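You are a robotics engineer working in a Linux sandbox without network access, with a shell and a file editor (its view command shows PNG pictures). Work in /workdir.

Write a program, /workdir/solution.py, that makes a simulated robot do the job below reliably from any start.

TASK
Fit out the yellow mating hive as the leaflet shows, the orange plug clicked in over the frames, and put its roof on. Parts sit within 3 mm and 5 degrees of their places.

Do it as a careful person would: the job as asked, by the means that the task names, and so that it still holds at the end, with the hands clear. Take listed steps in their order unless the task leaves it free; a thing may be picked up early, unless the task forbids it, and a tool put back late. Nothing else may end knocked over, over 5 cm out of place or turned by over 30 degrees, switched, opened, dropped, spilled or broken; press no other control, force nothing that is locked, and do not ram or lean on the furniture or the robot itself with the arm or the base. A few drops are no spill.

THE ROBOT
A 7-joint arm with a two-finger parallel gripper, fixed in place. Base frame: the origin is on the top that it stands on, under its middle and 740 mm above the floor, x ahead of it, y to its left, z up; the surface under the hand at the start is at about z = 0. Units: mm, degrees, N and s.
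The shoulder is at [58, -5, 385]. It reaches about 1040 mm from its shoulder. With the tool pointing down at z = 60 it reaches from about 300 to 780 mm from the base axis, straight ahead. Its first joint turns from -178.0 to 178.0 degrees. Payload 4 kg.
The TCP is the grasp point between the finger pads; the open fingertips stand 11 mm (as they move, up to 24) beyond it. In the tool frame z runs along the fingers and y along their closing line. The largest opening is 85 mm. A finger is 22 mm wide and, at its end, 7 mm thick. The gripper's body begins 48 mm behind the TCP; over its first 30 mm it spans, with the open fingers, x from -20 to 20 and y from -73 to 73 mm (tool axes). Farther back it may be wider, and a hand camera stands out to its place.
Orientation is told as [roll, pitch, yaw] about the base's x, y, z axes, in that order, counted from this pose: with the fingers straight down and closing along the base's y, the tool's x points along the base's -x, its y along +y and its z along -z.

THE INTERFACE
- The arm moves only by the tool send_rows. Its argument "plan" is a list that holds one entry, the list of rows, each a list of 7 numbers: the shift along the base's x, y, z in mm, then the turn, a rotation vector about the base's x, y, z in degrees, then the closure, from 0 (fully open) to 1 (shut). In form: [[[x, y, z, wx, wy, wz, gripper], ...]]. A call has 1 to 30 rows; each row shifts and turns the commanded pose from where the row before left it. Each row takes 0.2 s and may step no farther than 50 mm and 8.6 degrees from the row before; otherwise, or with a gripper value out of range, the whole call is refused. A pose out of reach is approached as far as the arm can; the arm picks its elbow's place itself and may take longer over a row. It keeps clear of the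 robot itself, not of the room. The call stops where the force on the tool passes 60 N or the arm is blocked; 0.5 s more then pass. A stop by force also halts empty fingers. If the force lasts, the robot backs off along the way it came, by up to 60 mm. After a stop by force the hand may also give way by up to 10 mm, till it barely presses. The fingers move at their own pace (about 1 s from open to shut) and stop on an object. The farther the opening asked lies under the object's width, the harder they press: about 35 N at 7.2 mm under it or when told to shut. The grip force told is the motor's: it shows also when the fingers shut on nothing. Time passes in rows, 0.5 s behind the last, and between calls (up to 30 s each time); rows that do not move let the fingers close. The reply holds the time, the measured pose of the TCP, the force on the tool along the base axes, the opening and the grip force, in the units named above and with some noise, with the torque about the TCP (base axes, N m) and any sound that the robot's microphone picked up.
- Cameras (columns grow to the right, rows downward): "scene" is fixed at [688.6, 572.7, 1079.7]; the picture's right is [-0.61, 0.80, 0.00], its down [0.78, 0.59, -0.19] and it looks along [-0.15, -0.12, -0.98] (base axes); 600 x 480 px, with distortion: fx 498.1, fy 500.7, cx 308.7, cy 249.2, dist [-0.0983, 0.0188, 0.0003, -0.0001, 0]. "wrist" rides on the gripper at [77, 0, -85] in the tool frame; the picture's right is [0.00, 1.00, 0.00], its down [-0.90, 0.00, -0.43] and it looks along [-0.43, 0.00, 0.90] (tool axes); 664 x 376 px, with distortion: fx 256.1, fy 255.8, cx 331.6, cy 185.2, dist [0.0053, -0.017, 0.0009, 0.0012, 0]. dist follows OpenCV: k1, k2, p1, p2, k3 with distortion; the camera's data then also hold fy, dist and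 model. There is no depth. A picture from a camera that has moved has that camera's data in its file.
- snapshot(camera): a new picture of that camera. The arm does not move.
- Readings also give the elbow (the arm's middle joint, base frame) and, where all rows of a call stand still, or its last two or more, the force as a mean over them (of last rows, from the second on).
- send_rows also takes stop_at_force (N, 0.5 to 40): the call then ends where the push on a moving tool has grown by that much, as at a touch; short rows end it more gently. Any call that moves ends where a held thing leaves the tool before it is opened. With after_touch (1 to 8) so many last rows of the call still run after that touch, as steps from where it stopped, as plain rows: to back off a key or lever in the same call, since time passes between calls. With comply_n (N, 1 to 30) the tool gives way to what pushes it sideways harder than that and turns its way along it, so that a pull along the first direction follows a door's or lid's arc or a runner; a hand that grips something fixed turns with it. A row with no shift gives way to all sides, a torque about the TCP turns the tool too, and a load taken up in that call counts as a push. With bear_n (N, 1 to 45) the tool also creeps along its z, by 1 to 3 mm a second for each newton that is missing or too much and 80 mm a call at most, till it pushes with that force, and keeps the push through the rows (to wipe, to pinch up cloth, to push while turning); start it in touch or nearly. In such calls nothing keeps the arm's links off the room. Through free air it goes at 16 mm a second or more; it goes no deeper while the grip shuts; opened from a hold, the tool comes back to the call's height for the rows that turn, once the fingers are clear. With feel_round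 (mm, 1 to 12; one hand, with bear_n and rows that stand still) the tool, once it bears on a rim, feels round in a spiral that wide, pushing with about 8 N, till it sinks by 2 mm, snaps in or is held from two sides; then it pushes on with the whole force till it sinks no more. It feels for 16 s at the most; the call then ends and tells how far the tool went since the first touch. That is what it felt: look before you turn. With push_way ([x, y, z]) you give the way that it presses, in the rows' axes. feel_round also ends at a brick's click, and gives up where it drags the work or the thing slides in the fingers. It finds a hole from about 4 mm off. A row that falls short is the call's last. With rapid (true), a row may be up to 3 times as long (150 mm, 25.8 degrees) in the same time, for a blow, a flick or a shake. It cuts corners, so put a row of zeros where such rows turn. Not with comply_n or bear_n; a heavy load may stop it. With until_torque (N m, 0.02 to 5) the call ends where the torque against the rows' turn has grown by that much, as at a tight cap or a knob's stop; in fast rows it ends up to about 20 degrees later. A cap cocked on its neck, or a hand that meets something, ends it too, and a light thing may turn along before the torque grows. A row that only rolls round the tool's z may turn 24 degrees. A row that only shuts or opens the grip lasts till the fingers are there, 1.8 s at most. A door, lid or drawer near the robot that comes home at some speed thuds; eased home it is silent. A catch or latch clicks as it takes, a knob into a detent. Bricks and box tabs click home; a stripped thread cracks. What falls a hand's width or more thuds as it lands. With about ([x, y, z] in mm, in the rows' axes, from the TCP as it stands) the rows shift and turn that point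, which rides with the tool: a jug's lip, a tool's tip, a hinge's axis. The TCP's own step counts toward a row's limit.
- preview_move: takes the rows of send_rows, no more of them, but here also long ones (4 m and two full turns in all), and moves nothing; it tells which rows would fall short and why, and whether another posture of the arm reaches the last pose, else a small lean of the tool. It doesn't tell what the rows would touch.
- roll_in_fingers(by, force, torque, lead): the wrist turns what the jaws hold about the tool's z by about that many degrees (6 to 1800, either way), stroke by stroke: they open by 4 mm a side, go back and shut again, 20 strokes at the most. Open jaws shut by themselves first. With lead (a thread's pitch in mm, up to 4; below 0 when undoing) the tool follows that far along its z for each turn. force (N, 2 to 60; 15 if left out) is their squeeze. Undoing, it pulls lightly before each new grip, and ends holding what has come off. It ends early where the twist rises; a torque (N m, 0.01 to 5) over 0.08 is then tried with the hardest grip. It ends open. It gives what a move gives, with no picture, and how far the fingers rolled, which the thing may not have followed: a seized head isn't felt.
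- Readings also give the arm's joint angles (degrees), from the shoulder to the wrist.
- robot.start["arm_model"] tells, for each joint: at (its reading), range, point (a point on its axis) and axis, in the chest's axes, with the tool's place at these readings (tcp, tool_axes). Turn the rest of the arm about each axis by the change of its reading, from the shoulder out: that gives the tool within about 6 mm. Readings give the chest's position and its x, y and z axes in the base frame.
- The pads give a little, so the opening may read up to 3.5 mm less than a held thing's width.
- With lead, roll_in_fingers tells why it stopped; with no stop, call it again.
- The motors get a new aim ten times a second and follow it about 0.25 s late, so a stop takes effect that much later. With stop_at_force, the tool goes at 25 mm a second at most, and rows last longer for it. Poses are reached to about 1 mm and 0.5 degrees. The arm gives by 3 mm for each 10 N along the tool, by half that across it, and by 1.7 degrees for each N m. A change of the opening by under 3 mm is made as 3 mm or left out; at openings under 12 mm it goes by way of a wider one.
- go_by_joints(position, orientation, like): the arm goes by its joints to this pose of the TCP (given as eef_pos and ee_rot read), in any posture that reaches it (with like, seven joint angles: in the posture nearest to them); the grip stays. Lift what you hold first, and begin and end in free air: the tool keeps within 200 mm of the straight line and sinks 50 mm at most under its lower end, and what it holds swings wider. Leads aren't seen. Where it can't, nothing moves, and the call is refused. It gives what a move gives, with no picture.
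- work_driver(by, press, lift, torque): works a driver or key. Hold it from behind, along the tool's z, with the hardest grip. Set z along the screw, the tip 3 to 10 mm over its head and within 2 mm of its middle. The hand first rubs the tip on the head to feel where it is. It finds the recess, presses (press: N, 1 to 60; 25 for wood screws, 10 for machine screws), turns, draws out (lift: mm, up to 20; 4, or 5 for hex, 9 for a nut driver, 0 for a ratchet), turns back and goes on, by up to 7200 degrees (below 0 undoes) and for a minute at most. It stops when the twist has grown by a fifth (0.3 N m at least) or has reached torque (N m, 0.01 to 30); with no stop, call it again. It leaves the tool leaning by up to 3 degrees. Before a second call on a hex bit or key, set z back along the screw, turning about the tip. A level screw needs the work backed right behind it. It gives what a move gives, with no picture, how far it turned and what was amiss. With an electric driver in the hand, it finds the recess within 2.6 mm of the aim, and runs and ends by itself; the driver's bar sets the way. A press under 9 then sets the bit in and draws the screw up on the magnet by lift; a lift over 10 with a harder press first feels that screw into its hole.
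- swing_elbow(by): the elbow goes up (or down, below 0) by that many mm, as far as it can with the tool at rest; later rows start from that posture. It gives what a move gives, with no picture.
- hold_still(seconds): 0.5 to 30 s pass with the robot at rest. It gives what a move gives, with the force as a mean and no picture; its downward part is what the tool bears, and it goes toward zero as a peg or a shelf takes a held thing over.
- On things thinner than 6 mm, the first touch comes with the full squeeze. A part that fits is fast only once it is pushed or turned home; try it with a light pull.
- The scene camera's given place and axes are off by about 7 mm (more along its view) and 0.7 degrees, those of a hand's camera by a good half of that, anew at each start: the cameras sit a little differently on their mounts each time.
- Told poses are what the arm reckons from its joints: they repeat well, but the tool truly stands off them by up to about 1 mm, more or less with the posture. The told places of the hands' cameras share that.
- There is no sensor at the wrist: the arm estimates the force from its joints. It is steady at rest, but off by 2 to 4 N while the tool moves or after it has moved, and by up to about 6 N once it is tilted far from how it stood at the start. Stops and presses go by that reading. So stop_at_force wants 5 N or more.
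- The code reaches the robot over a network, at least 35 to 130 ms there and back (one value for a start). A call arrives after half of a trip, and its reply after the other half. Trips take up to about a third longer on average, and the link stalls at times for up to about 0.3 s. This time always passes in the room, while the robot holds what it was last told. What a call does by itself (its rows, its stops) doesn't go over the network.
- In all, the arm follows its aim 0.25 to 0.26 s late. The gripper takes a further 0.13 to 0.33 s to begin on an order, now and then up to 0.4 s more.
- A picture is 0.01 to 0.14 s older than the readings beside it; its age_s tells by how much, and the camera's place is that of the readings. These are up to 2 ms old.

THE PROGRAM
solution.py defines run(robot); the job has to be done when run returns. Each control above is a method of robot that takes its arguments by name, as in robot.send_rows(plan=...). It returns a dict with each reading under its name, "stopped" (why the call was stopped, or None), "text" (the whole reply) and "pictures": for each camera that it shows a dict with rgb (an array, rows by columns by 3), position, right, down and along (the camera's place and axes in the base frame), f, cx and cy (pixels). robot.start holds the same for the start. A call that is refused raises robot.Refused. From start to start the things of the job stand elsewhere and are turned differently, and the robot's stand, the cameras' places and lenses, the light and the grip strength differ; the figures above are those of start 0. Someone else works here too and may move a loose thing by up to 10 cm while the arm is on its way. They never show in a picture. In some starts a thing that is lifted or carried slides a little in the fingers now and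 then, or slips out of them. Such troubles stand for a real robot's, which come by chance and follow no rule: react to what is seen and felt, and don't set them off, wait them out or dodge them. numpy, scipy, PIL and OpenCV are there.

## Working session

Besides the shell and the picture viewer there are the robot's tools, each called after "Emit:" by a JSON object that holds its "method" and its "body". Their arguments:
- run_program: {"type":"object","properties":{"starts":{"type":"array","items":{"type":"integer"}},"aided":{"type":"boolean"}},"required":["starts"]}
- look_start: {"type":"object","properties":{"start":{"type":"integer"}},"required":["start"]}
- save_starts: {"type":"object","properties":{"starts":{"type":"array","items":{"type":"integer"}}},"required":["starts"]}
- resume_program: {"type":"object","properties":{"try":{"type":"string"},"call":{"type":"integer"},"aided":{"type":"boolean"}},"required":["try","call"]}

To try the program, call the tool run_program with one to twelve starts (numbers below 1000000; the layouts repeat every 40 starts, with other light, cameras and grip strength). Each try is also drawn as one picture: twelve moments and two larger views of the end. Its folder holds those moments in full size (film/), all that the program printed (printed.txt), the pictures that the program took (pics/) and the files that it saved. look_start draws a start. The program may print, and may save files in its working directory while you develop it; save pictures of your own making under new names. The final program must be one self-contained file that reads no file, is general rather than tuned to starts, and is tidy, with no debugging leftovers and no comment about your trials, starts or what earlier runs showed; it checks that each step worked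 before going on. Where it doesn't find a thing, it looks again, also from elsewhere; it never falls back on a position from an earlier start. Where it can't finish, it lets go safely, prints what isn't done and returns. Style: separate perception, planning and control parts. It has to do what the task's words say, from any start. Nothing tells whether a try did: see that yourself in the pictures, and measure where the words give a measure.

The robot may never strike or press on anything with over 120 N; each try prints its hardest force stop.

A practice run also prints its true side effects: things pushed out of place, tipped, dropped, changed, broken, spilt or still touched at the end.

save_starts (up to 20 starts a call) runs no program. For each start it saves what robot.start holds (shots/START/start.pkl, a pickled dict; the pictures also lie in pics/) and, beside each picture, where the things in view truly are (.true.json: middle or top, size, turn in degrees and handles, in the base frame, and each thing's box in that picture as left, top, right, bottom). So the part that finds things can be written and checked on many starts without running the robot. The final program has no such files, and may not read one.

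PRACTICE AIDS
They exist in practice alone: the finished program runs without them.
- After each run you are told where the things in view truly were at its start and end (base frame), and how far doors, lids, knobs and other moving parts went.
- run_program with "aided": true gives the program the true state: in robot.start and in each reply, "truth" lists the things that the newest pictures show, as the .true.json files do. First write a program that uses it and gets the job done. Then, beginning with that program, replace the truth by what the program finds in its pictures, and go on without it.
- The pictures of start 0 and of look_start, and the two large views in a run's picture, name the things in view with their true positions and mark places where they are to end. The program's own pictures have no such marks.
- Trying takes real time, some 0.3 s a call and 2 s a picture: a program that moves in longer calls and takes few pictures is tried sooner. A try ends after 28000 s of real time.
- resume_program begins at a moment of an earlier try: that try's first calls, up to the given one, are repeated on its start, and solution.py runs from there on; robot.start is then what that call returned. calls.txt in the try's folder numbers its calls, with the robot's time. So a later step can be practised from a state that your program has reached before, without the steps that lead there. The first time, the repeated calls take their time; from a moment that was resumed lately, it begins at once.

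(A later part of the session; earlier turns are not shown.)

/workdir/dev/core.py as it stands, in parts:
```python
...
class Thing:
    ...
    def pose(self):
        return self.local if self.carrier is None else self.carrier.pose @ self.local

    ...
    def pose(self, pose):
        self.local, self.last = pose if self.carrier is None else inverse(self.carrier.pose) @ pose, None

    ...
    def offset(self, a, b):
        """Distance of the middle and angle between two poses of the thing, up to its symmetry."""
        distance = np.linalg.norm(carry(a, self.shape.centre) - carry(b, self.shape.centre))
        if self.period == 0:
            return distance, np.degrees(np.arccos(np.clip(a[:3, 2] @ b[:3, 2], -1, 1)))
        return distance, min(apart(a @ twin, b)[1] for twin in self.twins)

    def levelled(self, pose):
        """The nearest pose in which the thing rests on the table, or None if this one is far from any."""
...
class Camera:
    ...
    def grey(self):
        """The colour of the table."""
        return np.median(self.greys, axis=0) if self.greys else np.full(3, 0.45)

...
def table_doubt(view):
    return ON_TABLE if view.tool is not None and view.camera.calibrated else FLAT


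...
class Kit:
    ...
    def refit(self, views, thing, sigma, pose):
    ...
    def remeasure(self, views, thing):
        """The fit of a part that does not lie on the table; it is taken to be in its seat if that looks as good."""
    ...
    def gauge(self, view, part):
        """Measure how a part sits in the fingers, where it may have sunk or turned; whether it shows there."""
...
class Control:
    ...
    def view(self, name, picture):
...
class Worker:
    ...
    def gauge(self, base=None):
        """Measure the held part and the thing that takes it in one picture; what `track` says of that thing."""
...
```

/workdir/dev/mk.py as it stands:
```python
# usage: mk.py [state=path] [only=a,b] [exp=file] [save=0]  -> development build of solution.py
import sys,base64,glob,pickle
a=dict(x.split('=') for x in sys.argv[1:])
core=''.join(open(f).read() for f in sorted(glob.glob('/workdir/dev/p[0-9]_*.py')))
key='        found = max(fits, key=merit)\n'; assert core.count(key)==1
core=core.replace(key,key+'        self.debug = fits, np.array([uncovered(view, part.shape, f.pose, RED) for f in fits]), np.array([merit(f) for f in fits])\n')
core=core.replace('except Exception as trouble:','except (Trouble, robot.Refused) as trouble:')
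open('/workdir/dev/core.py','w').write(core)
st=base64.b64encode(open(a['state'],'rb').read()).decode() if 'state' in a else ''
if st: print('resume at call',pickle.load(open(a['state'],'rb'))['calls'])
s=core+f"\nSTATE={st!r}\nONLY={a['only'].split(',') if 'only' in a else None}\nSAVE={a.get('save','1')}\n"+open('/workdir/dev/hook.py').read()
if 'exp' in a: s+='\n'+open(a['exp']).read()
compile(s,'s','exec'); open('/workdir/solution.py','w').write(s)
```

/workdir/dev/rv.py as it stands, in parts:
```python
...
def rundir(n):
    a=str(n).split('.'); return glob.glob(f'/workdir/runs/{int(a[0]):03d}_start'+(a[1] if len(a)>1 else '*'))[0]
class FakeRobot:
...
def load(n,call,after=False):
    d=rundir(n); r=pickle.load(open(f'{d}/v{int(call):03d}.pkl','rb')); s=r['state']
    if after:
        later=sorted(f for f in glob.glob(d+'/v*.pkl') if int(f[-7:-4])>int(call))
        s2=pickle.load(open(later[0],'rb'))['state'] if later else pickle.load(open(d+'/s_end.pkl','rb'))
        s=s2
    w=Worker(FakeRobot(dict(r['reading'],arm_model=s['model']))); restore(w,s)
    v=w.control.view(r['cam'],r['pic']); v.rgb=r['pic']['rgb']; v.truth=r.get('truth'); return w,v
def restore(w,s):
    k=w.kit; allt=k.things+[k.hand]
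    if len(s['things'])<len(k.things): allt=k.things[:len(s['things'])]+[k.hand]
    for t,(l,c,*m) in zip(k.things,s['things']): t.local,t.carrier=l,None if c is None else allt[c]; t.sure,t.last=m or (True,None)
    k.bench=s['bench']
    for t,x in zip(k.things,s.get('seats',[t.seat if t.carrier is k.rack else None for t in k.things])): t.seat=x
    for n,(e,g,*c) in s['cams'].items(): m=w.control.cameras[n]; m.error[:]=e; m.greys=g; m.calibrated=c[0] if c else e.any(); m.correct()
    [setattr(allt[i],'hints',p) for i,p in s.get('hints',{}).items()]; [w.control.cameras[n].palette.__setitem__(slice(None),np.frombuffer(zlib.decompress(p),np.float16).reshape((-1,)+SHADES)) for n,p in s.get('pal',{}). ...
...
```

```bash
cd /workdir/dev; cat p3_vision.py | sed -n 330,513p; cat hook.py | cut -c1-260
```

```text
                             for axis in np.eye(3)], 1)
            jacobian = np.zeros((len(world), len(prior)))
            jacobian[:, 6 * len(blocks) + number] = outline.silhouette
            pivot = unknown.pivot @ shift(*unknown.error[:3])
            for error, frame, sign in ((unknown.error, pivot, 1), (view.camera.error, view.pose, -1)):
                if id(error) in column:
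                    moment = np.radians(np.cross(world - frame[:3, 3], pull))
                    start = column[id(error)]
                    jacobian[:, start:start + 6] = sign * np.hstack([pull @ frame[:3, :3], moment @ frame[:3, :3]])
            jacobians.append(jacobian)
            offsets.append(offset)
            weights.append(np.minimum(merit / 0.4, 1) ** 2 * np.where(outline.clean, 1.0, 0.3))
        if not jacobians:
            return
        jacobian, offset, weight = np.vstack(jacobians), np.concatenate(offsets), np.concatenate(weights)
        state, step = np.concatenate([error for error, _ in blocks] + [np.zeros(len(pairs))]), np.zeros(len(prior))
        for tolerance in reach * np.array([0.8, 0.5, 0.35, 0.3]):
            weighted = jacobian.T * (2 * weight / (1 + ((offset - jacobian @ step) / tolerance) ** 2) ** 2)
            step = np.linalg.solve(weighted @ jacobian + np.diag(prior), weighted @ offset - prior * state)
        for i, (error, _) in enumerate(blocks):
            error += step[6 * i:6 * i + 6]
        for camera in cameras:
            camera.correct()


def reconcile(views, sightings, unknown):
    """Find the cameras' errors and the one pose that explain the poses in which a shape seems to stand."""
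    cameras = list(dict.fromkeys(view.camera for view in views))
    points, sigma = unknown.shape.skin(40), np.array([owner.sigma for owner in [unknown] + cameras])
    seen = [view.project(carry(pose, points)) for view, pose in zip(views, sightings)]

    def residuals(scaled):
        for owner, error in zip([unknown] + cameras, scaled.reshape(-1, 6) * sigma):
            owner.error[:] = error
        for camera in cameras:
            camera.correct()
        misses = [(view.project(carry(unknown.pose, points)) - uv)[view.shows(uv)] for view, uv in zip(views, seen)]
        return np.r_[np.vstack(misses).ravel() / 2, scaled]
    residuals(least_squares(residuals, np.zeros(sigma.size), loss="soft_l1").x)


# =============================================================================
# Perception: the search for a part that has fallen and may lie in any pose
# =============================================================================

class Chart:
    """A picture without its distortion, at half its size, beside what the known bodies would show there."""

    def __init__(self, view, bodies):
        self.view, self.eye, self.size = view, view.pose[:3, 3], view.size // 2
        self.lens = np.c_[np.diag(np.r_[view.focal / 2, 0])[:, :2], np.r_[view.middle / 2, 1]] @ inverse(view.pose)[:3]
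        pixels = np.dstack(np.meshgrid(*[np.arange(size) for size in self.size], [1.0]))
        rays = pixels.reshape(-1, 3) @ np.linalg.inv(self.lens[:, :3]).T
        depth, material, _, _ = view.cast(bodies + view.robot, unit(rays))
        self.depth, self.material = (depth / np.linalg.norm(rays, axis=1)).astype(np.float32), material
        rgb = np.sqrt(view.light) + 0.02
        red, green, blue = np.log(cv2.split(cv2.GaussianBlur(rgb, (0, 0), 0.9)))
        grain = cv2.blur(np.abs(np.log(rgb[..., 1]) - cv2.GaussianBlur(green, (0, 0), 1.2)), (5, 5))
        traits = np.dstack([red - green, blue - green, green, np.sqrt(np.abs(grain))])
        uv = view.project(self.eye + 100 * rays).reshape(*self.size[::-1], 2)
        steps = lookup(traits, uv).reshape(-1, 4) / SHADE_STEP + SHADE_ZERO
        self.shade = np.ravel_multi_index(steps.astype(int).T, SHADES, mode="clip")
        self.clues = None

    def learn(self, but=()):
        """Add the picture's colours to those that the camera knows for each material."""
        plan, kernel = self.material.reshape(self.size[::-1]).astype(np.float32), np.ones((3, 3))
        plain = (cv2.erode(plan, kernel) == cv2.dilate(plan, kernel)).ravel()
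        palette = self.view.camera.palette.reshape(len(MATERIALS) + 1, -1)
        for material in np.setdiff1d(self.material[plain], but).astype(int):
            shades = self.shade[plain & (self.material == material)]
            palette[material] += np.bincount(shades, minlength=palette.shape[1]) / np.sqrt(len(shades))

    def weigh(self, odds):
        """For each material, how much better each pixel suits it than what is expected there, from -1 to 1."""
        sought, expected = odds
        self.clues = np.clip((sought[:, self.shade] - expected[self.material, self.shade]) / 2.5, -1, 1)
        return self

    def read(self, clues, materials, seen):
        """The clues at points in the lens's coordinates, 0 for those that do not show."""
        column, row, depth = seen[..., 0, :], seen[..., 1, :], np.maximum(seen[..., 2, :], 1)
        column, row = (column / depth + 0.5).astype(np.int32), (row / depth + 0.5).astype(np.int32)
        inside = (column > 0) & (column < self.size[0]) & (row > 0) & (row < self.size[1]) & (depth > 60)
        pixel = (row * self.size[0] + column) * inside
        return clues.take(materials * len(self.depth) + pixel) * (inside & (depth < self.depth[pixel] + 2))


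FLIPS = [turn(x=180), turn(y=180), turn(z=180), turn(x=90), turn(x=-90)]
SIGHTS = Rotation.random(300, random_state=0).apply(UP)


@functools.lru_cache(None)
def aspects(shape):
    """For each direction of sight: points spread over what shows of a shape, their materials, and that area.

    Tin mirrors what is round it, so that its colour counts for little.
    """
    points, materials, areas = [], [], []
    rank = np.arange(2500)
    disc = shape.radius * np.sqrt(rank / len(rank))[:, None] * np.c_[np.cos(2.39996 * rank), np.sin(2.39996 * rank)]
    for sight in SIGHTS:
        rays = unit(disc @ np.linalg.svd([sight])[2][1:] - 1000 * sight)
        depth, material, _ = shape.cast(shape.centre + 1000 * sight, rays)
        hits = np.flatnonzero(np.isfinite(depth) & ((material != TIN) | (rank % 19 == 0)))
        picks = np.random.default_rng(0).choice(hits, 240, replace=len(hits) < 240)
        points.append(np.c_[1000 * sight + depth[picks, None] * rays[picks], np.ones(len(picks))].T)
        materials.append(material[picks])
        areas.append(len(hits))
    return np.array(points, np.float32), np.array(materials), np.array(areas) / max(areas)


class Quest:
    """Searches a box of space for the poses of a shape that best explain what is new in several charts."""

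    CELL = 4.0

    def __init__(self, charts, shape, bodies, centre, span):
        self.charts, self.shape, self.random = charts, shape, np.random.default_rng(0)
        self.low, self.centre, self.span = np.r_[centre - span - shape.radius, -10], centre, span
        self.solid = np.zeros(((np.r_[centre + span + shape.radius, 260] - self.low) // self.CELL).astype(int), bool)
        self.solid[:, :, :2] = True
        for other, pose in bodies:
            for low, high in zip(other.low[:len(other.boxes)] + 1.8, other.high - 1.7):
                inner = np.stack(np.meshgrid(*map(np.arange, low, high, [3.0] * 3)), -1).reshape(-1, 3)
                self.solid.flat[self.cells(carry(pose, inner))] = True
        self.skin = self.random.permutation(shape.skin(6))[:120] - shape.centre

    def cells(self, points):
        steps = np.moveaxis((points - self.low) / self.CELL, -1, 0).astype(int)
        return np.ravel_multi_index(steps, self.solid.shape, mode="clip")

    def rate(self, poses, count=240):
        """Scores for poses of the shape's middle, from that many points in each chart."""
        points, materials, areas = aspects(self.shape)
        turns, middles = poses[:, :3, :3], poses[:, :3, 3]
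        skin = self.skin[:count] @ turns.transpose(0, 2, 1) + middles[:, None]
        scores = -2.0 * self.solid.take(self.cells(skin)).mean(1)
        for chart in self.charts:
            sight = (np.einsum("nij,ni->nj", turns, chart.eye - middles) @ SIGHTS.T).argmax(1)
            seen = (chart.lens @ poses).astype(np.float32) @ points[sight, :, :count]
            clues = chart.read(chart.clues, materials[sight, :count], seen)
            nearness = (260 / np.maximum(seen[:, 2].mean(1), 150)) ** 2
            scores += clues.mean(1) * areas[sight] * nearness / len(self.charts)
        return scores

    def sites(self, count):
        """Places for the shape's middle, drawn by how much the pictures speak for them."""
        steps = np.arange(-self.span, self.span, 8.0)
        sites = np.stack(np.meshgrid(self.centre[0] + steps, self.centre[1] + steps, np.arange(4, 180, 8.0), [1.0]))
        sites, support = sites.reshape(4, -1), 0
        for chart in self.charts:
            clues = chart.clues[np.unique(self.shape.material)].max(0).reshape(chart.size[::-1])
            size = 0.12 * self.shape.radius * chart.view.scale(np.r_[self.centre, 50])
            support = support + chart.read(cv2.GaussianBlur(clues, (0, 0), size), 0, chart.lens @ sites)
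        weight = np.maximum(support, 1e-3).astype(float) ** 4
        return sites[:3, self.random.choice(len(weight), count, p=weight / weight.sum())].T

    def climb(self, poses, size, count):
        """Each pose, or a better one at about this angle (radians) from it; the best first, without repeats."""
        tries = np.repeat(poses[:, None], 30, axis=1)
        steps = self.random.normal(0, size, (len(tries), 30, 6)) * np.linspace(0, 1, 30)[:, None] ** 0.5
        turns = Rotation.from_rotvec(steps[..., 3:].reshape(-1, 3)).as_matrix().reshape(-1, 30, 3, 3)
        tries[..., :3, :3] = turns @ tries[..., :3, :3]
        tries[..., :3, 3] += 0.5 * self.shape.radius * steps[..., :3]
        scores = self.rate(tries.reshape(-1, 4, 4), count).reshape(-1, 30)
        order = np.argsort(-scores.max(1))
        poses = tries[order, scores.argmax(1)[order]]
        traits = (poses[:, :3] / (1, 1, 1, 0.5 * self.shape.radius)).reshape(len(poses), -1)
        return poses[~np.tril(cdist(traits, traits) < 0.35, -1).any(1)]

    def best(self, hints):
        """The best poses that climbs from the hints and from many chance poses arrive at."""
        poses = np.tile(np.eye(4), (30000, 1, 1))
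        poses[:, :3, :3] = Rotation.random(len(poses), random_state=0).as_matrix()
        poses[:, :3, 3] = self.sites(len(poses))
        poses = poses[np.argsort(-self.rate(poses, 40))]
        for keep, size, count in ((800, 0.3, 40), (600, 0.2, 40), (400, 0.15, 60), (200, 0.1, 60)):
            poses = self.climb(poses[:keep], size, count)
        flipped = [pose @ flip for pose in poses[:20] for flip in FLIPS]
        poses = np.array([hint @ shift(*self.shape.centre) for hint in hints] + flipped + list(poses[:80]))
        for size, count in ((0.12, 80), (0.08, 80), (0.05, 120), (0.03, 240), (0.02, 240)):
            poses = self.climb(poses, size, count)[:round(1000 * size) + 20]
        return poses @ shift(*-self.shape.centre)


# ---- development hook ----
import time as _time, pickle as _pickle, base64 as _b64, traceback as _tb, zlib as _zlib
np.set_printoptions(precision=1, suppress=True, linewidth=200)
_S = dict(calls=0, w=None, truth=[], shots=0, depth=0, f=None)
def _log(*a, show=False):
    w = _S['w']; s = ' '.join([f"[{_S['calls']:3d} {w.control.reading['time'] if w else 0:4.0f}s]"] + [str(x) for x in a])
    if _S['f'] is None: _S['f'] = open('log.txt', 'w')
    print(s, file=_S['f'], flush=True)
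    if show: print(s, flush=True)
class _Robot:
    def __init__(s, r): s.r, s.start, s.Refused = r, r.start, r.Refused
    def __getattr__(s, n):
        f = getattr(s.r, n)
        def g(**k):
            try: out = f(**k)
            except s.Refused as e: _log('   REFUSED', n, e, {a: np.round(b).tolist() for a, b in k.items() if a != 'plan'}, _S['w'].control.posture, _S['w'].control.pose[:3, 3]); raise
            _S['calls'] += 1
            if out.get('truth'): _S['truth'] = out['truth']
            if n == 'snapshot':
                w = _S['w']; _S['shots'] += 1
                if SAVE: _pickle.dump(dict(cam=k['camera'], pic=out['pictures'][k['camera']], reading={a: b for a, b in w.control.reading.items() if a not in ('pictures',)}, state=_state(w, w.held is None and any(t.last is not None for t in w.kit.things)), tru
            else:
                extra = [l for l in out['text'].splitlines() if not l.startswith('stopped') and any(x in l.lower() for x in ('sound', 'heard', 'short', 'reach', 'click', 'thud', 'slid', 'left the'))]
                if out.get('stopped') or extra: _log('   !', n, {a: b for a, b in k.items() if a != 'plan'}, (out.get('stopped') or '').split(';')[0].replace('the force on the tool changed by as much as was asked','touch'), extra, 'F', out['force'], 'z', out['
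                elif n == 'go_by_joints': _log('   swing', np.array(out['joint angles']) - k['like'])
            return out
        return g
def _state(w, pal=True):
    k = w.kit; allt = k.things + [k.hand]
    return dict(pal={n: _zlib.compress(c.palette.astype(np.float16).tobytes(), 1) for n, c in w.control.cameras.items() if pal}, things=[(t.local, None if t.carrier is None else allt.index(t.carrier), t.sure, t.last) for t in allt], bench=k.bench,
                cams={n: (c.error.copy(), list(c.greys), c.calibrated) for n, c in w.control.cameras.items()}, closure=w.control.closure,
                astray=[t.astray for t in allt], seats=[t.seat for t in allt], hints={i: t.hints for i, t in enumerate(allt)}, held=w.held and allt.index(w.held), model=_S['model'], calls=_S['calls'],
                clicked=w.control.clicked, width=w.plan and w.plan.grip.width, home=w.home)
def _restore(w, s):
    k = w.kit; allt = k.things + [k.hand]
    for t, (l, c, su, la) in zip(k.things, s['things']): t.local, t.carrier, t.sure, t.last = l, None if c is None else allt[c], su, la
    for n, p in s.get('pal', {}).items(): c = w.control.cameras[n]; c.palette[:] = np.frombuffer(_zlib.decompress(p), np.float16).reshape(c.palette.shape)
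    for t, x in zip(allt, s.get('astray', ())): t.astray = x
    for t, x in zip(allt, s.get('seats', [t.seat if t.carrier is k.rack else None for t in allt])): t.seat = x
    w.control.clicked = s.get('clicked', False); k.bench = s['bench']; w.control.closure = s['closure']; _S['calls'] = s['calls']
    for n, (e, g, c) in s['cams'].items(): m = w.control.cameras[n]; m.error[:] = e; m.greys = g; m.calibrated = c; m.correct()
    w.home = s.get('home', w.home); [setattr(allt[i], 'hints', p) for i, p in s['hints'].items()]; w.held = None if s['held'] is None else allt[s['held']]
def _wrap(cls, name, show, quiet=False):
    f = getattr(cls, name)
    def g(self, *a, **k):
        t = _time.process_time(); pre = show(self, a, None, None); _S['depth'] += quiet
        try: r = f(self, *a, **k)
        finally: _S['depth'] -= quiet
        m = show(self, a, r, pre or 0)
        if m and not _S['depth']: _log(f'  {name}', m, f'({_time.process_time() - t:.1f}s)' if _time.process_time() - t > 1.5 else '')
        return r
    setattr(cls, name, g)
def _rel(P, Q): return np.r_[(inverse(Q) @ P)[:3, 3], rotvec(inverse(Q) @ P)]
def _err(t):
    c = [np.array(x['centre']) - t.centre for x in _S['truth'] if x['name'].split()[-1] in t.name.split() and ('rest' in t.name) == ('rest' in x['name'])] if t.known else []
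    return f' TRUE{min(c, key=np.linalg.norm)}' if c else ''
def _plan(s, a, r, pre):
    if pre is None: return
    if r is None: return a[0].name + ' None'
    T = r.start @ r.grip.tool; U = r.place.pose @ r.grip.tool
    return f"{a[0].name} cost {r.cost:.1f} w{r.grip.width} gc{r.grip.cost:.1f} tw{r.grip.twist} open {r.taking.opening}/{r.leaving.opening} way {r.taking.way} tilt {np.degrees(np.arccos(-T[2,2])):.0f}->{np.degrees(np.arccos(-U[2,2])):.0f} entry {r.place.entry}
def _gauge(s, a, r, pre):
    if pre is None: return [a[1].pose]
    return f"{a[1].name} {r} pick {s.debug[2].argmax()} sh {s.debug[0][s.debug[2].argmax()].share:.2f} dpart {_rel(a[1].pose, pre[0])} in hive {_rel(a[1].pose, s.hive.pose) if s.hive.known else ''}" + _err(a[1])
def _track(s, a, r, pre):
    if pre is None: _S['fit'] = NO_FIT; return [a[1].pose]
    d = a[1].offset(a[1].pose, pre[0]); t = a[1]
    if a[0].tool is not None or r is False or d[0] > 3: return f"{t.name} {'W' if a[0].tool is not None else 'S'} {r} sh {_S['fit'].share:.2f} n {_S['fit'].count} moved {d[0]:.1f} {d[1]:.1f}" + (f' local {_rel(t.pose, t.carrier.pose)}' if t.carrier else '') + 
def _refit(s, a, r, pre):
    if pre is not None: _S['fit'] = r
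def _find(s, a, r, pre):
    if pre is None: return
    return f"{a[1].name} {'W' if a[0].tool is not None else 'S'} sh {r.share:.2f} n {r.count} " + ('NONE' if r.pose is None else str(carry(r.pose, a[1].shape.centre)))
def _hooks():
    _wrap(Planner, 'stage', lambda s, a, r, pre: _plan(s, [a[0].thing], r, pre), True); _wrap(Planner, 'clear_away', _plan, True); _wrap(Planner, 'rake', lambda s, a, r, pre: pre is not None and str(r and (r[0][:3, 3], r[1][:3, 3], rotvec(r[1] @ inverse(r[0]))
    def _seek(s, a, r, pre):
        if pre is None: return
        f = r; t = a[1]
        if f.pose is None: return t.name + ' none'
        c = carry(f.pose, t.shape.centre); e = [np.array(x['centre']) - c for x in _S['truth'] if x['name'].split()[-1] in t.name.split() and 'rest' not in x['name']]
        return f"{t.name} sh {f.share:.2f} n {f.count} at {c} up {f.pose[2, :3].round(2).tolist()}" + (f' TRUE{min(e, key=np.linalg.norm)}' if e else '')
    _wrap(Kit, 'seek', _seek, True); _wrap(Kit, 'sight_hive', lambda s, a, r, pre: pre is not None and f'{r.share:.2f}', True)
    doubt = Thing.doubt
    def d(self): _log(' > doubt', self.name); doubt(self)
    Thing.doubt = d
    _wrap(Control, 'feel', lambda s, a, r, pre: pre is not None and not r and apart(s.pose, a[0][-1])[0] > 2.5 and f'off {difference(s.pose, a[0][-1])} slack {s.arm.slack(a[0][-1]):.0f}')
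    _wrap(Control, 'set_opening', lambda s, a, r, pre: pre is not None and a[0] == 0 and f"width {s.opening} F {s.reading['force']}")
    _wrap(Kit, 'calibrate', lambda s, a, r, pre: pre is not None and str(r) + ' '.join(str(c.error.round(2).tolist()) for c in {v.camera: 0 for v in a[0]}))
    for n in ('hunt', 'free', 'examine', 'inspect', 'pinch', 'shunt', 'lay_down', 'insert', 'verify'):
        def wrap(n, f):
            def g(self, *a):
                x = getattr(a[0], 'thing', a[0]); _log(' >', n, getattr(x, 'name', ''), show=n in ('hunt', 'shunt', 'free')); return f(self, *a)
            return g
        setattr(Worker, n, wrap(n, getattr(Worker, n)))
    regain = Worker.regain
    def g(self, trouble):
        _log('TROUBLE', trouble, show=True); regain(self, trouble)
        _pickle.dump(_state(self), open(f"s_{_S['calls']:03d}.pkl", 'wb'))
    Worker.regain = g
_hooks()
_real_run = run
def run(robot):
    st = _pickle.loads(_b64.b64decode(STATE)) if STATE else None
    r = _Robot(robot); r.start = dict(robot.start)
    if st: r.start['arm_model'] = st['model']
    if 'eef_pos' not in r.start: r.start.update(robot.send_rows(plan=[[[0]*6+[st['closure']]]]))
    _S.update(model=r.start['arm_model'], calls=0, w=None, f=None, shots=0, truth=[])
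    init, steps = Worker.__init__, Worker.steps
    def __init__(self, rb):
        init(self, rb); _S['w'] = self
        if st: _restore(self, st)
    def wrapped(self):
        def step(name, f):
            def g():
                _pickle.dump(_state(self), open(f"s_{name.replace(' ', '')}.pkl", 'wb')); _log('==', name, f'cpu {_time.process_time():.0f}')
                return f()
            return name, g
        all_ = [step(n, f) for n, f in steps(self)]; names = [n.replace(' ', '') for n, _ in all_]
        if ONLY and ONLY[-1].endswith('+'): return all_[names.index(ONLY[0][:-1]):]
        return [s for s, n in zip(all_, names) if not ONLY or n in ONLY]
    Worker.__init__, Worker.steps = __init__, wrapped
    try:
        if 'experiment' in globals(): experiment(Worker(r))
        else: _real_run(r)
    except Exception: _log(_tb.format_exc()[-1200:], show=True)
    finally: Worker.__init__, Worker.steps = init, steps
    _pickle.dump(_state(_S['w']), open('s_end.pkl', 'wb')); _log('END', f"cpu {_time.process_time():.0f} shots {_S['shots']}", show=True)
```

Emit:
{"method": "save_starts", "body": {"starts": [300,301,302,303,304,305,306,307,308,309,310,311,312,313,314,315,316,317,318,319]}}

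```text
shots/300: start.pkl, pics/000_scene.true.json, pics/000_wrist.true.json
shots/301: start.pkl, pics/000_scene.true.json, pics/000_wrist.true.json
shots/302: start.pkl, pics/000_scene.true.json, pics/000_wrist.true.json
shots/303: start.pkl, pics/000_scene.true.json, pics/000_wrist.true.json
shots/304: start.pkl, pics/000_scene.true.json, pics/000_wrist.true.json
shots/305: start.pkl, pics/000_scene.true.json, pics/000_wrist.true.json
shots/306: start.pkl, pics/000_scene.true.json, pics/000_wrist.true.json
shots/307: start.pkl, pics/000_scene.true.json, pics/000_wrist.true.json
shots/308: start.pkl, pics/000_scene.true.json, pics/000_wrist.true.json
shots/309: start.pkl, pics/000_scene.true.json, pics/000_wrist.true.json
shots/310: start.pkl, pics/000_scene.true.json, pics/000_wrist.true.json
shots/311: start.pkl, pics/000_scene.true.json, pics/000_wrist.true.json
shots/312: start.pkl, pics/000_scene.true.json, pics/000_wrist.true.json
shots/313: start.pkl, pics/000_scene.true.json, pics/000_wrist.true.json
shots/314: start.pkl, pics/000_scene.true.json, pics/000_wrist.true.json
shots/315: start.pkl, pics/000_scene.true.json, pics/000_wrist.true.json
shots/316: start.pkl, pics/000_scene.true.json, pics/000_wrist.true.json
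shots/317: start.pkl, pics/000_scene.true.json, pics/000_wrist.true.json
shots/318: start.pkl, pics/000_scene.true.json, pics/000_wrist.true.json
shots/319: start.pkl, pics/000_scene.true.json, pics/000_wrist.true.json
```

Emit:
{"method": "save_starts", "body": {"starts": [320,321,322,323,324,325,326,327,328,329,330,331,332,333,334,335,336,337,338,339]}}

```text
shots/320: start.pkl, pics/000_scene.true.json, pics/000_wrist.true.json
shots/321: start.pkl, pics/000_scene.true.json, pics/000_wrist.true.json
shots/322: start.pkl, pics/000_scene.true.json, pics/000_wrist.true.json
shots/323: start.pkl, pics/000_scene.true.json, pics/000_wrist.true.json
shots/324: start.pkl, pics/000_scene.true.json, pics/000_wrist.true.json
shots/325: start.pkl, pics/000_scene.true.json, pics/000_wrist.true.json
shots/326: start.pkl, pics/000_scene.true.json, pics/000_wrist.true.json
shots/327: start.pkl, pics/000_scene.true.json, pics/000_wrist.true.json
shots/328: start.pkl, pics/000_scene.true.json, pics/000_wrist.true.json
shots/329: start.pkl, pics/000_scene.true.json, pics/000_wrist.true.json
shots/330: start.pkl, pics/000_scene.true.json, pics/000_wrist.true.json
shots/331: start.pkl, pics/000_scene.true.json, pics/000_wrist.true.json
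shots/332: start.pkl, pics/000_scene.true.json, pics/000_wrist.true.json
shots/333: start.pkl, pics/000_scene.true.json, pics/000_wrist.true.json
start 334: the simulator could not run this start; take another
shots/335: start.pkl, pics/000_scene.true.json, pics/000_wrist.true.json
shots/336: start.pkl, pics/000_scene.true.json, pics/000_wrist.true.json
shots/337: start.pkl, pics/000_scene.true.json, pics/000_wrist.true.json
shots/338: start.pkl, pics/000_scene.true.json, pics/000_wrist.true.json
shots/339: start.pkl, pics/000_scene.true.json, pics/000_wrist.true.json
```

View /workdir/view/a.png

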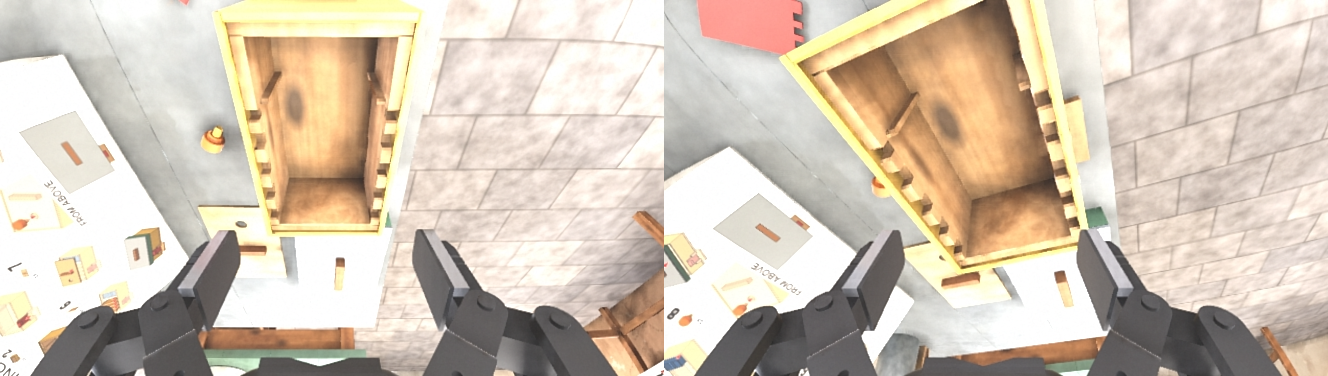

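```bash
cd /workdir; export OMP_NUM_THREADS=1; cat > dev/expo.py <<'EOF'
import cv2,glob,numpy as np,re
rows={}
for d in glob.glob('/workdir/shots/*')+sorted(glob.glob('/workdir/runs/0*_start*')):
    s=int(re.findall(r'\d+$',d)[0])
    if s in rows: continue
    out=[]
    for cam in ('wrist','scene'):
        im=cv2.imread(d+f'/pics/000_{cam}.png')
        if im is None: break
        im=im.astype(np.float32)/255; h,sa,v=cv2.split(cv2.cvtColor(im,cv2.COLOR_BGR2HSV)); g=(sa<0.22)&(v>0.2); g[300:]&=cam=='scene'
        out+=[np.median(v[g]),(v>0.98).mean(),im.mean()]
    if len(out)==6: rows[s]=out
S=np.array([[k]+v for k,v in rows.items()]); print(len(S))
np.set_printoptions(precision=2,suppress=True,linewidth=200)
for c,n in enumerate(('wrist level','wrist clip','wrist mean','scene level','scene clip','scene mean'),1):
    o=np.argsort(S[:,c]); print(n,np.percentile(S[:,c],[0,5,25,50,75,95,100]),'low',[(int(S[i,0]),round(S[i,c],2).item()) for i in o[:3]],'high',[(int(S[i,0]),round(S[i,c],2).item()) for i in o[-6:]])
print([(k,np.round(rows[k],2).tolist()) for k in sorted(rows) if k%40==2])
EOF
python dev/expo.py
```

```text
201
wrist level [0.33 0.41 0.47 0.51 0.55 0.61 0.84] low [(72, 0.33), (54, 0.34), (202, 0.38)] high [(313, 0.63), (36, 0.64), (223, 0.66), (114, 0.67), (225, 0.7), (122, 0.84)]
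wrist clip [0.  0.  0.  0.  0.  0.  0.2] low [(219, 0.0), (3, 0.0), (308, 0.0)] high [(123, 0.0), (307, 0.0), (28, 0.0), (338, 0.01), (225, 0.05), (122, 0.2)]
wrist mean [0.31 0.36 0.39 0.43 0.46 0.49 0.72] low [(314, 0.31), (54, 0.31), (72, 0.32)] high [(313, 0.5), (26, 0.5), (234, 0.51), (36, 0.53), (225, 0.57), (122, 0.72)]
scene level [0.38 0.4  0.43 0.47 0.51 0.58 0.63] low [(117, 0.38), (87, 0.38), (103, 0.38)] high [(207, 0.6), (106, 0.6), (313, 0.61), (114, 0.61), (112, 0.63), (82, 0.63)]
scene clip [0.   0.   0.   0.   0.   0.01 0.03] low [(3, 0.0), (308, 0.0), (99, 0.0)] high [(52, 0.02), (339, 0.02), (121, 0.03), (329, 0.03), (98, 0.03), (82, 0.03)]
scene mean [0.35 0.37 0.4  0.42 0.45 0.49 0.58] low [(117, 0.35), (50, 0.35), (87, 0.36)] high [(313, 0.5), (97, 0.5), (40, 0.51), (207, 0.51), (82, 0.54), (112, 0.58)]
[(2, [0.44, 0.0, 0.38, 0.51, 0.0, 0.48]), (42, [0.52, 0.0, 0.44, 0.51, 0.0, 0.41]), (82, [0.44, 0.0, 0.38, 0.63, 0.03, 0.54]), (122, [0.84, 0.2, 0.72, 0.49, 0.0, 0.45]), (202, [0.38, 0.0, 0.38, 0.42, 0.0, 0.38]), (322, [0.53, 0.0, 0.41, 0.57, 0.0, 0.49])]
```

```bash
cd /workdir/dev; cat rv.py | cut -c1-240; grep -n "hsv\|\.light\|\.level\b\|balanced\|likeness" p*.py | grep -v "^p3_vision.py:\(3\|4\)[0-9]:" | cut -c1-170
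```

```text
# replay helpers: saved snapshots of a try
from tv import *
import os,zlib
def rundir(n):
    a=str(n).split('.'); return glob.glob(f'/workdir/runs/{int(a[0]):03d}_start'+(a[1] if len(a)>1 else '*'))[0]
class FakeRobot:
    def __init__(s,r): s.start=r
def load(n,call,after=False):
    d=rundir(n); r=pickle.load(open(f'{d}/v{int(call):03d}.pkl','rb')); s=r['state']
    if after:
        later=sorted(f for f in glob.glob(d+'/v*.pkl') if int(f[-7:-4])>int(call))
        s2=pickle.load(open(later[0],'rb'))['state'] if later else pickle.load(open(d+'/s_end.pkl','rb'))
        s=s2
    w=Worker(FakeRobot(dict(r['reading'],arm_model=s['model']))); restore(w,s)
    v=w.control.view(r['cam'],r['pic']); v.rgb=r['pic']['rgb']; v.truth=r.get('truth'); return w,v
def restore(w,s):
    k=w.kit; allt=k.things+[k.hand]
    if len(s['things'])<len(k.things): allt=k.things[:len(s['things'])]+[k.hand]
    for t,(l,c,*m) in zip(k.things,s['things']): t.local,t.carrier=l,None if c is None else allt[c]; t.sure,t.last=m or (True,None)
    k.bench=s['bench']
    for t,x in zip(k.things,s.get('seats',[t.seat if t.carrier is k.rack else None for t in k.things])): t.seat=x
    for n,(e,g,*c) in s['cams'].items(): m=w.control.cameras[n]; m.error[:]=e; m.greys=g; m.calibrated=c[0] if c else e.any(); m.correct()
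    [setattr(allt[i],'hints',p) for i,p in s.get('hints',{}).items()]; [w.control.cameras[n].palette.__setitem__(slice(None),np.frombuffer(zlib.decompress(p),np.float16).reshape((-1,)+SHADES)) for n,p in s.get('pal',{}).items()]; w.held=Non
def thing_of(k,name): return k.frames[int(name[-1])-1] if name[-1].isdigit() else getattr(k,name)
def where(t): return t.centre if t.known else carry(t.last,t.shape.centre)
def crop(v,im,point,half,s):
    u=(v.project(np.array(point,float))+.5)*s; h=int(half*s); im=np.pad(im,((h,h),(h,h),(0,0)))
    a,b=np.clip(u.astype(int),0,np.array(im.shape[1::-1])-2*h); return im[b:b+2*h,a:a+2*h]
def save(ims,cols,name='a.png'):
    h=max(i.shape[0] for i in ims); w=max(i.shape[1] for i in ims)
    ims=[np.pad(i,((0,h-i.shape[0]),(0,w-i.shape[1]),(0,0))) for i in ims]
    while len(ims)%cols: ims.append(np.zeros_like(ims[0]))
    cv2.imwrite('/workdir/view/'+name,np.vstack([np.hstack(ims[i:i+cols]) for i in range(0,len(ims),cols)]))
if __name__=='__main__':
    # rv.py run scale cols thing|- half calls...   (suffix a: state after, r: raw)
    n,s,cols,name,half=sys.argv[1],float(sys.argv[2]),int(sys.argv[3]),sys.argv[4],int(sys.argv[5]); ims=[]
    for c in sys.argv[6:]:
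        if ':' in c: n,c=c.split(':')
        w,v=load(n,c.rstrip('argt'),'a' in c)
        if 'g' in c: print(c,w.kit.gauge(v,w.held),w.held.local[:3,3])
        if 't' in c: print(c,w.kit.track(v,thing_of(w.kit,name)))
        im=draw(v,[] if 'r' in c else w.kit.bodies(),s=s)
        if name!='-': im=crop(v,im,where(thing_of(w.kit,name)),half,s).copy()
        cv2.putText(im,c,(4,14),0,.5,(0,255,255),1); ims.append(im)
    save(ims,cols)
p3_vision.py:61:    def balanced(self, rgb):
p3_vision.py:73:        colours = self.balanced(np.maximum(np.exp(np.dstack([red + green, green, blue + green])) - 0.02, 0))
p3_vision.py:77:            likeness = likeness_to(material, *colours)[0]
p3_vision.py:78:            loose[material] += 0.4 * likeness / likeness.sum()
p3_vision.py:96:        self.light = rgb ** 2
p3_vision.py:102:        self.level, self.hsv, self.maps = float(camera.grey.max()), camera.balanced(smooth), {}
p3_vision.py:134:    def likeness(self, material):
p3_vision.py:137:            hue, saturation, brightness = self.hsv
p3_vision.py:140:            self.maps[material] = likeness_to(material, hue, saturation, brightness)
p3_vision.py:144:        """The likeness of each row of pixel positions to that row's material."""
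p3_vision.py:148:            result[rows] = lookup(self.likeness(material), uv[rows])
p3_vision.py:226:        profile = sum(lookup(view.light, uv + k * across, cv2.INTER_CUBIC) for k in (-1.2, 0, 1.2)) / 3
p3_vision.py:230:        strength = np.minimum(slope / (profile[:, 4:-4].mean(2) + 0.15 * view.level ** 2) / 0.3, 1.5)
p3_vision.py:271:    rows, columns = np.nonzero(cv2.erode(view.likeness(material), np.ones((3, 3)))[::2, ::2] > 0.5)
p3_vision.py:385:        rgb = np.sqrt(view.light) + 0.02
p4_kit.py:45:    cover = np.max([lookup(view.likeness(mark), uv) for mark in marks], 0)
p4_kit.py:255:        return (lookup(view.likeness(LINER), uv[None])[0] - 0.3)[seen].sum()
```

```bash
cd /workdir/dev; export OMP_NUM_THREADS=1; cat > ox.py <<'EOF'
# ox.py level cam runs...: replay saved views with raised exposure
from rv import *
import collections,copy
def measure(n,call,level):
    d=rundir(n); r=pickle.load(open(f'{d}/v{call:03d}.pkl','rb')); s=r['state']
    w=Worker(FakeRobot(dict(r['reading'],arm_model=s['model']))); restore(w,s); cam=w.control.cameras[r['cam']]; pic=dict(r['pic'])
    if level:
        g=level/cam.grey.max(); cam.greys=[np.minimum(x*g,1) for x in cam.greys]; pic['rgb']=np.clip(pic['rgb']*g,0,255).astype(np.uint8)
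    v=w.control.view(r['cam'],pic); k=w.kit; out={}
    if w.held is not None:
        k.gauge(v,w.held); f=k.debug[0][k.debug[2].argmax()]; out['held '+w.held.name.split()[-1][:1].replace('1','f').replace('2','f').replace('3','f').replace('4','f')+w.held.name[:4]]=(f.share,f.count,w.held.pose,w.held)
    for t in k.things:
        if t.known and t is not w.held and (t.sure or t.carrier is None) and t not in (k.leaflet,):
            lv=t.levelled(t.pose) if t.carrier is None else None
            if v.tool is not None and np.linalg.norm(t.centre-v.pose[:3,3])>330 or lv is None and v.tool is None: continue
            f=k.refit([v],t,table_doubt(v),lv) if lv is not None else k.remeasure([v],t)
            if f.count>=40: out[t.name[:7].rstrip('1234')+('/'+t.carrier.name[:4] if t.carrier else '')+t.name[-1:]*(t in k.frames)]=(f.share,f.count,f.pose,t)
    return out
if __name__=='__main__':
    level,cam=float(sys.argv[1]),sys.argv[2]; T=collections.defaultdict(list)
    for n in sys.argv[3:]:
        cache=f'/tmp/ox_{n}_{cam}.pkl'; base=pickle.load(open(cache,'rb')) if os.path.exists(cache) else {}
        for f in sorted(glob.glob(rundir(n)+'/v*.pkl'))[5::1 if cam=='wrist' else 3]:
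            c=int(f[-7:-4])
            if pickle.load(open(f,'rb'))['cam']!=cam: continue
            if c not in base: base[c]={a:b[:3] for a,b in measure(n,c,0).items()}
            new=measure(n,c,level)
            for a,b in base[c].items():
                if a in new and b[0]>0.6: e=new[a][3].offset(b[2],new[a][2]); T[a.rstrip('1234')].append((b[0],new[a][0],e[0],e[1]))
        pickle.dump(base,open(cache,'wb'))
    for a,L in sorted(T.items()):
        L=np.array(L); print(f'{a:14} n{len(L):3} sh {L[:,0].mean():.2f}->{L[:,1].mean():.2f} min {L[:,1].min():.2f} <.45 {(L[:,1]<.45).sum():2} <.6 {(L[:,1]<.6).sum():2} err {np.median(L[:,2]):.1f}/{L[:,2].max():.1f} ang {L[:,3].max():.1f}')
EOF
python mk.py; time (python ox.py 0.9 wrist 41.202 > /tmp/o1.txt & python ox.py 0.9 wrist 41.204 > /tmp/o2.txt; wait); paste /tmp/o1.txt /tmp/o2.txt
```

```text
crown b        n  4 sh 0.85->0.50 min 0.36 <.45  2 <.6  3 err 0.3/0.6 ang 0.2	crown b        n  1 sh 0.86->0.56 min 0.56 <.45  0 <.6  1 err 0.5/0.5 ang 0.1
crown b/hive   n  5 sh 0.93->0.62 min 0.59 <.45  0 <.6  2 err 0.4/1.7 ang 0.4	crown b/hive   n  9 sh 0.89->0.44 min 0.24 <.45  5 <.6  8 err 0.2/1.4 ang 0.6
exclude/hive   n 18 sh 0.87->0.89 min 0.81 <.45  0 <.6  0 err 0.2/1.8 ang 0.2	exclude/hive   n 16 sh 0.87->0.89 min 0.69 <.45  0 <.6  0 err 0.2/1.8 ang 0.1
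exclude/rack   n  1 sh 0.95->0.94 min 0.94 <.45  0 <.6  0 err 0.6/0.6 ang 0.1	feeder         n  1 sh 0.96->0.96 min 0.96 <.45  0 <.6  0 err 0.2/0.2 ang 0.1
feeder         n  5 sh 0.85->0.70 min 0.61 <.45  0 <.6  0 err 0.4/1.7 ang 1.3	feeder/hive    n 21 sh 0.92->0.92 min 0.78 <.45  0 <.6  0 err 0.1/0.2 ang 0.1
feeder/hive    n 22 sh 0.92->0.91 min 0.59 <.45  0 <.6  1 err 0.2/1.9 ang 0.3	frame /hive    n 24 sh 0.83->0.80 min 0.61 <.45  0 <.6  0 err 0.1/2.3 ang 1.9
frame /hive    n 24 sh 0.84->0.81 min 0.67 <.45  0 <.6  0 err 0.1/1.6 ang 1.7	frame /rack    n 12 sh 0.82->0.65 min 0.46 <.45  0 <.6  5 err 0.5/2.6 ang 0.7
frame /rack    n 16 sh 0.82->0.63 min 0.51 <.45  0 <.6  6 err 0.4/1.2 ang 1.2	gate           n  8 sh 0.92->0.89 min 0.84 <.45  0 <.6  0 err 0.2/0.5 ang 0.2
gate           n  4 sh 0.91->0.68 min 0.34 <.45  1 <.6  1 err 0.4/0.6 ang 0.3	gate/hive      n 11 sh 0.78->0.71 min 0.58 <.45  0 <.6  1 err 0.1/2.2 ang 1.4
gate/hive      n 15 sh 0.81->0.79 min 0.70 <.45  0 <.6  0 err 0.1/0.4 ang 0.3	held bcrow     n  3 sh 0.88->0.77 min 0.62 <.45  0 <.6  0 err 0.2/0.2 ang 0.6
held bcrow     n  4 sh 0.78->0.57 min 0.49 <.45  0 <.6  3 err 0.3/0.6 ang 0.4	held eexcl     n  3 sh 0.92->0.93 min 0.92 <.45  0 <.6  0 err 0.8/0.9 ang 1.0
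held eexcl     n  3 sh 0.89->0.87 min 0.87 <.45  0 <.6  0 err 0.9/1.1 ang 1.5	held ffeed     n  3 sh 0.95->0.95 min 0.92 <.45  0 <.6  0 err 0.1/0.1 ang 0.0
held ffeed     n  3 sh 0.93->0.85 min 0.81 <.45  0 <.6  0 err 0.3/5.0 ang 0.4	held ffram     n 12 sh 0.90->0.82 min 0.68 <.45  0 <.6  0 err 0.1/1.8 ang 1.4
held ffram     n 12 sh 0.92->0.75 min 0.57 <.45  0 <.6  1 err 0.3/1.1 ang 0.8	held ggate     n 47 sh 0.91->0.88 min 0.63 <.45  0 <.6  0 err 0.2/2.6 ang 3.7
held ggate     n  4 sh 0.86->0.64 min 0.47 <.45  0 <.6  1 err 0.1/1.0 ang 1.3	held pplug     n  4 sh 0.84->0.69 min 0.60 <.45  0 <.6  0 err 0.3/0.3 ang 1.6
held pplug     n  3 sh 0.83->0.54 min 0.51 <.45  0 <.6  3 err 1.9/2.5 ang 10.1	held rroof     n  3 sh 0.76->0.77 min 0.75 <.45  0 <.6  0 err 0.3/0.4 ang 0.2
held rroof     n  3 sh 0.94->0.64 min 0.42 <.45  1 <.6  1 err 0.5/0.5 ang 0.2	hive           n 86 sh 0.83->0.65 min 0.19 <.45  9 <.6 32 err 0.4/7.8 ang 1.6
hive           n 45 sh 0.83->0.58 min 0.32 <.45  5 <.6 28 err 0.5/5.6 ang 0.4	plug           n  8 sh 0.73->0.56 min 0.32 <.45  2 <.6  5 err 0.3/0.7 ang 3.6
plug           n  3 sh 0.80->0.51 min 0.42 <.45  1 <.6  3 err 0.1/0.6 ang 1.1	plug re        n  6 sh 0.86->0.85 min 0.64 <.45  0 <.6  0 err 0.1/0.3 ang 0.0
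plug re        n 10 sh 0.84->0.83 min 0.75 <.45  0 <.6  0 err 0.1/0.2 ang 0.1	rack           n 18 sh 0.85->0.80 min 0.66 <.45  0 <.6  0 err 0.1/0.4 ang 0.1
rack           n 11 sh 0.79->0.72 min 0.55 <.45  0 <.6  4 err 0.1/0.5 ang 0.2	roof           n  5 sh 0.92->0.86 min 0.71 <.45  0 <.6  0 err 0.4/0.9 ang 0.3
roof           n  4 sh 0.85->0.86 min 0.71 <.45  0 <.6  0 err 0.5/0.7 ang 0.4	
real	2m16.854s
user	3m55.640s
sys	0m0.853s
```

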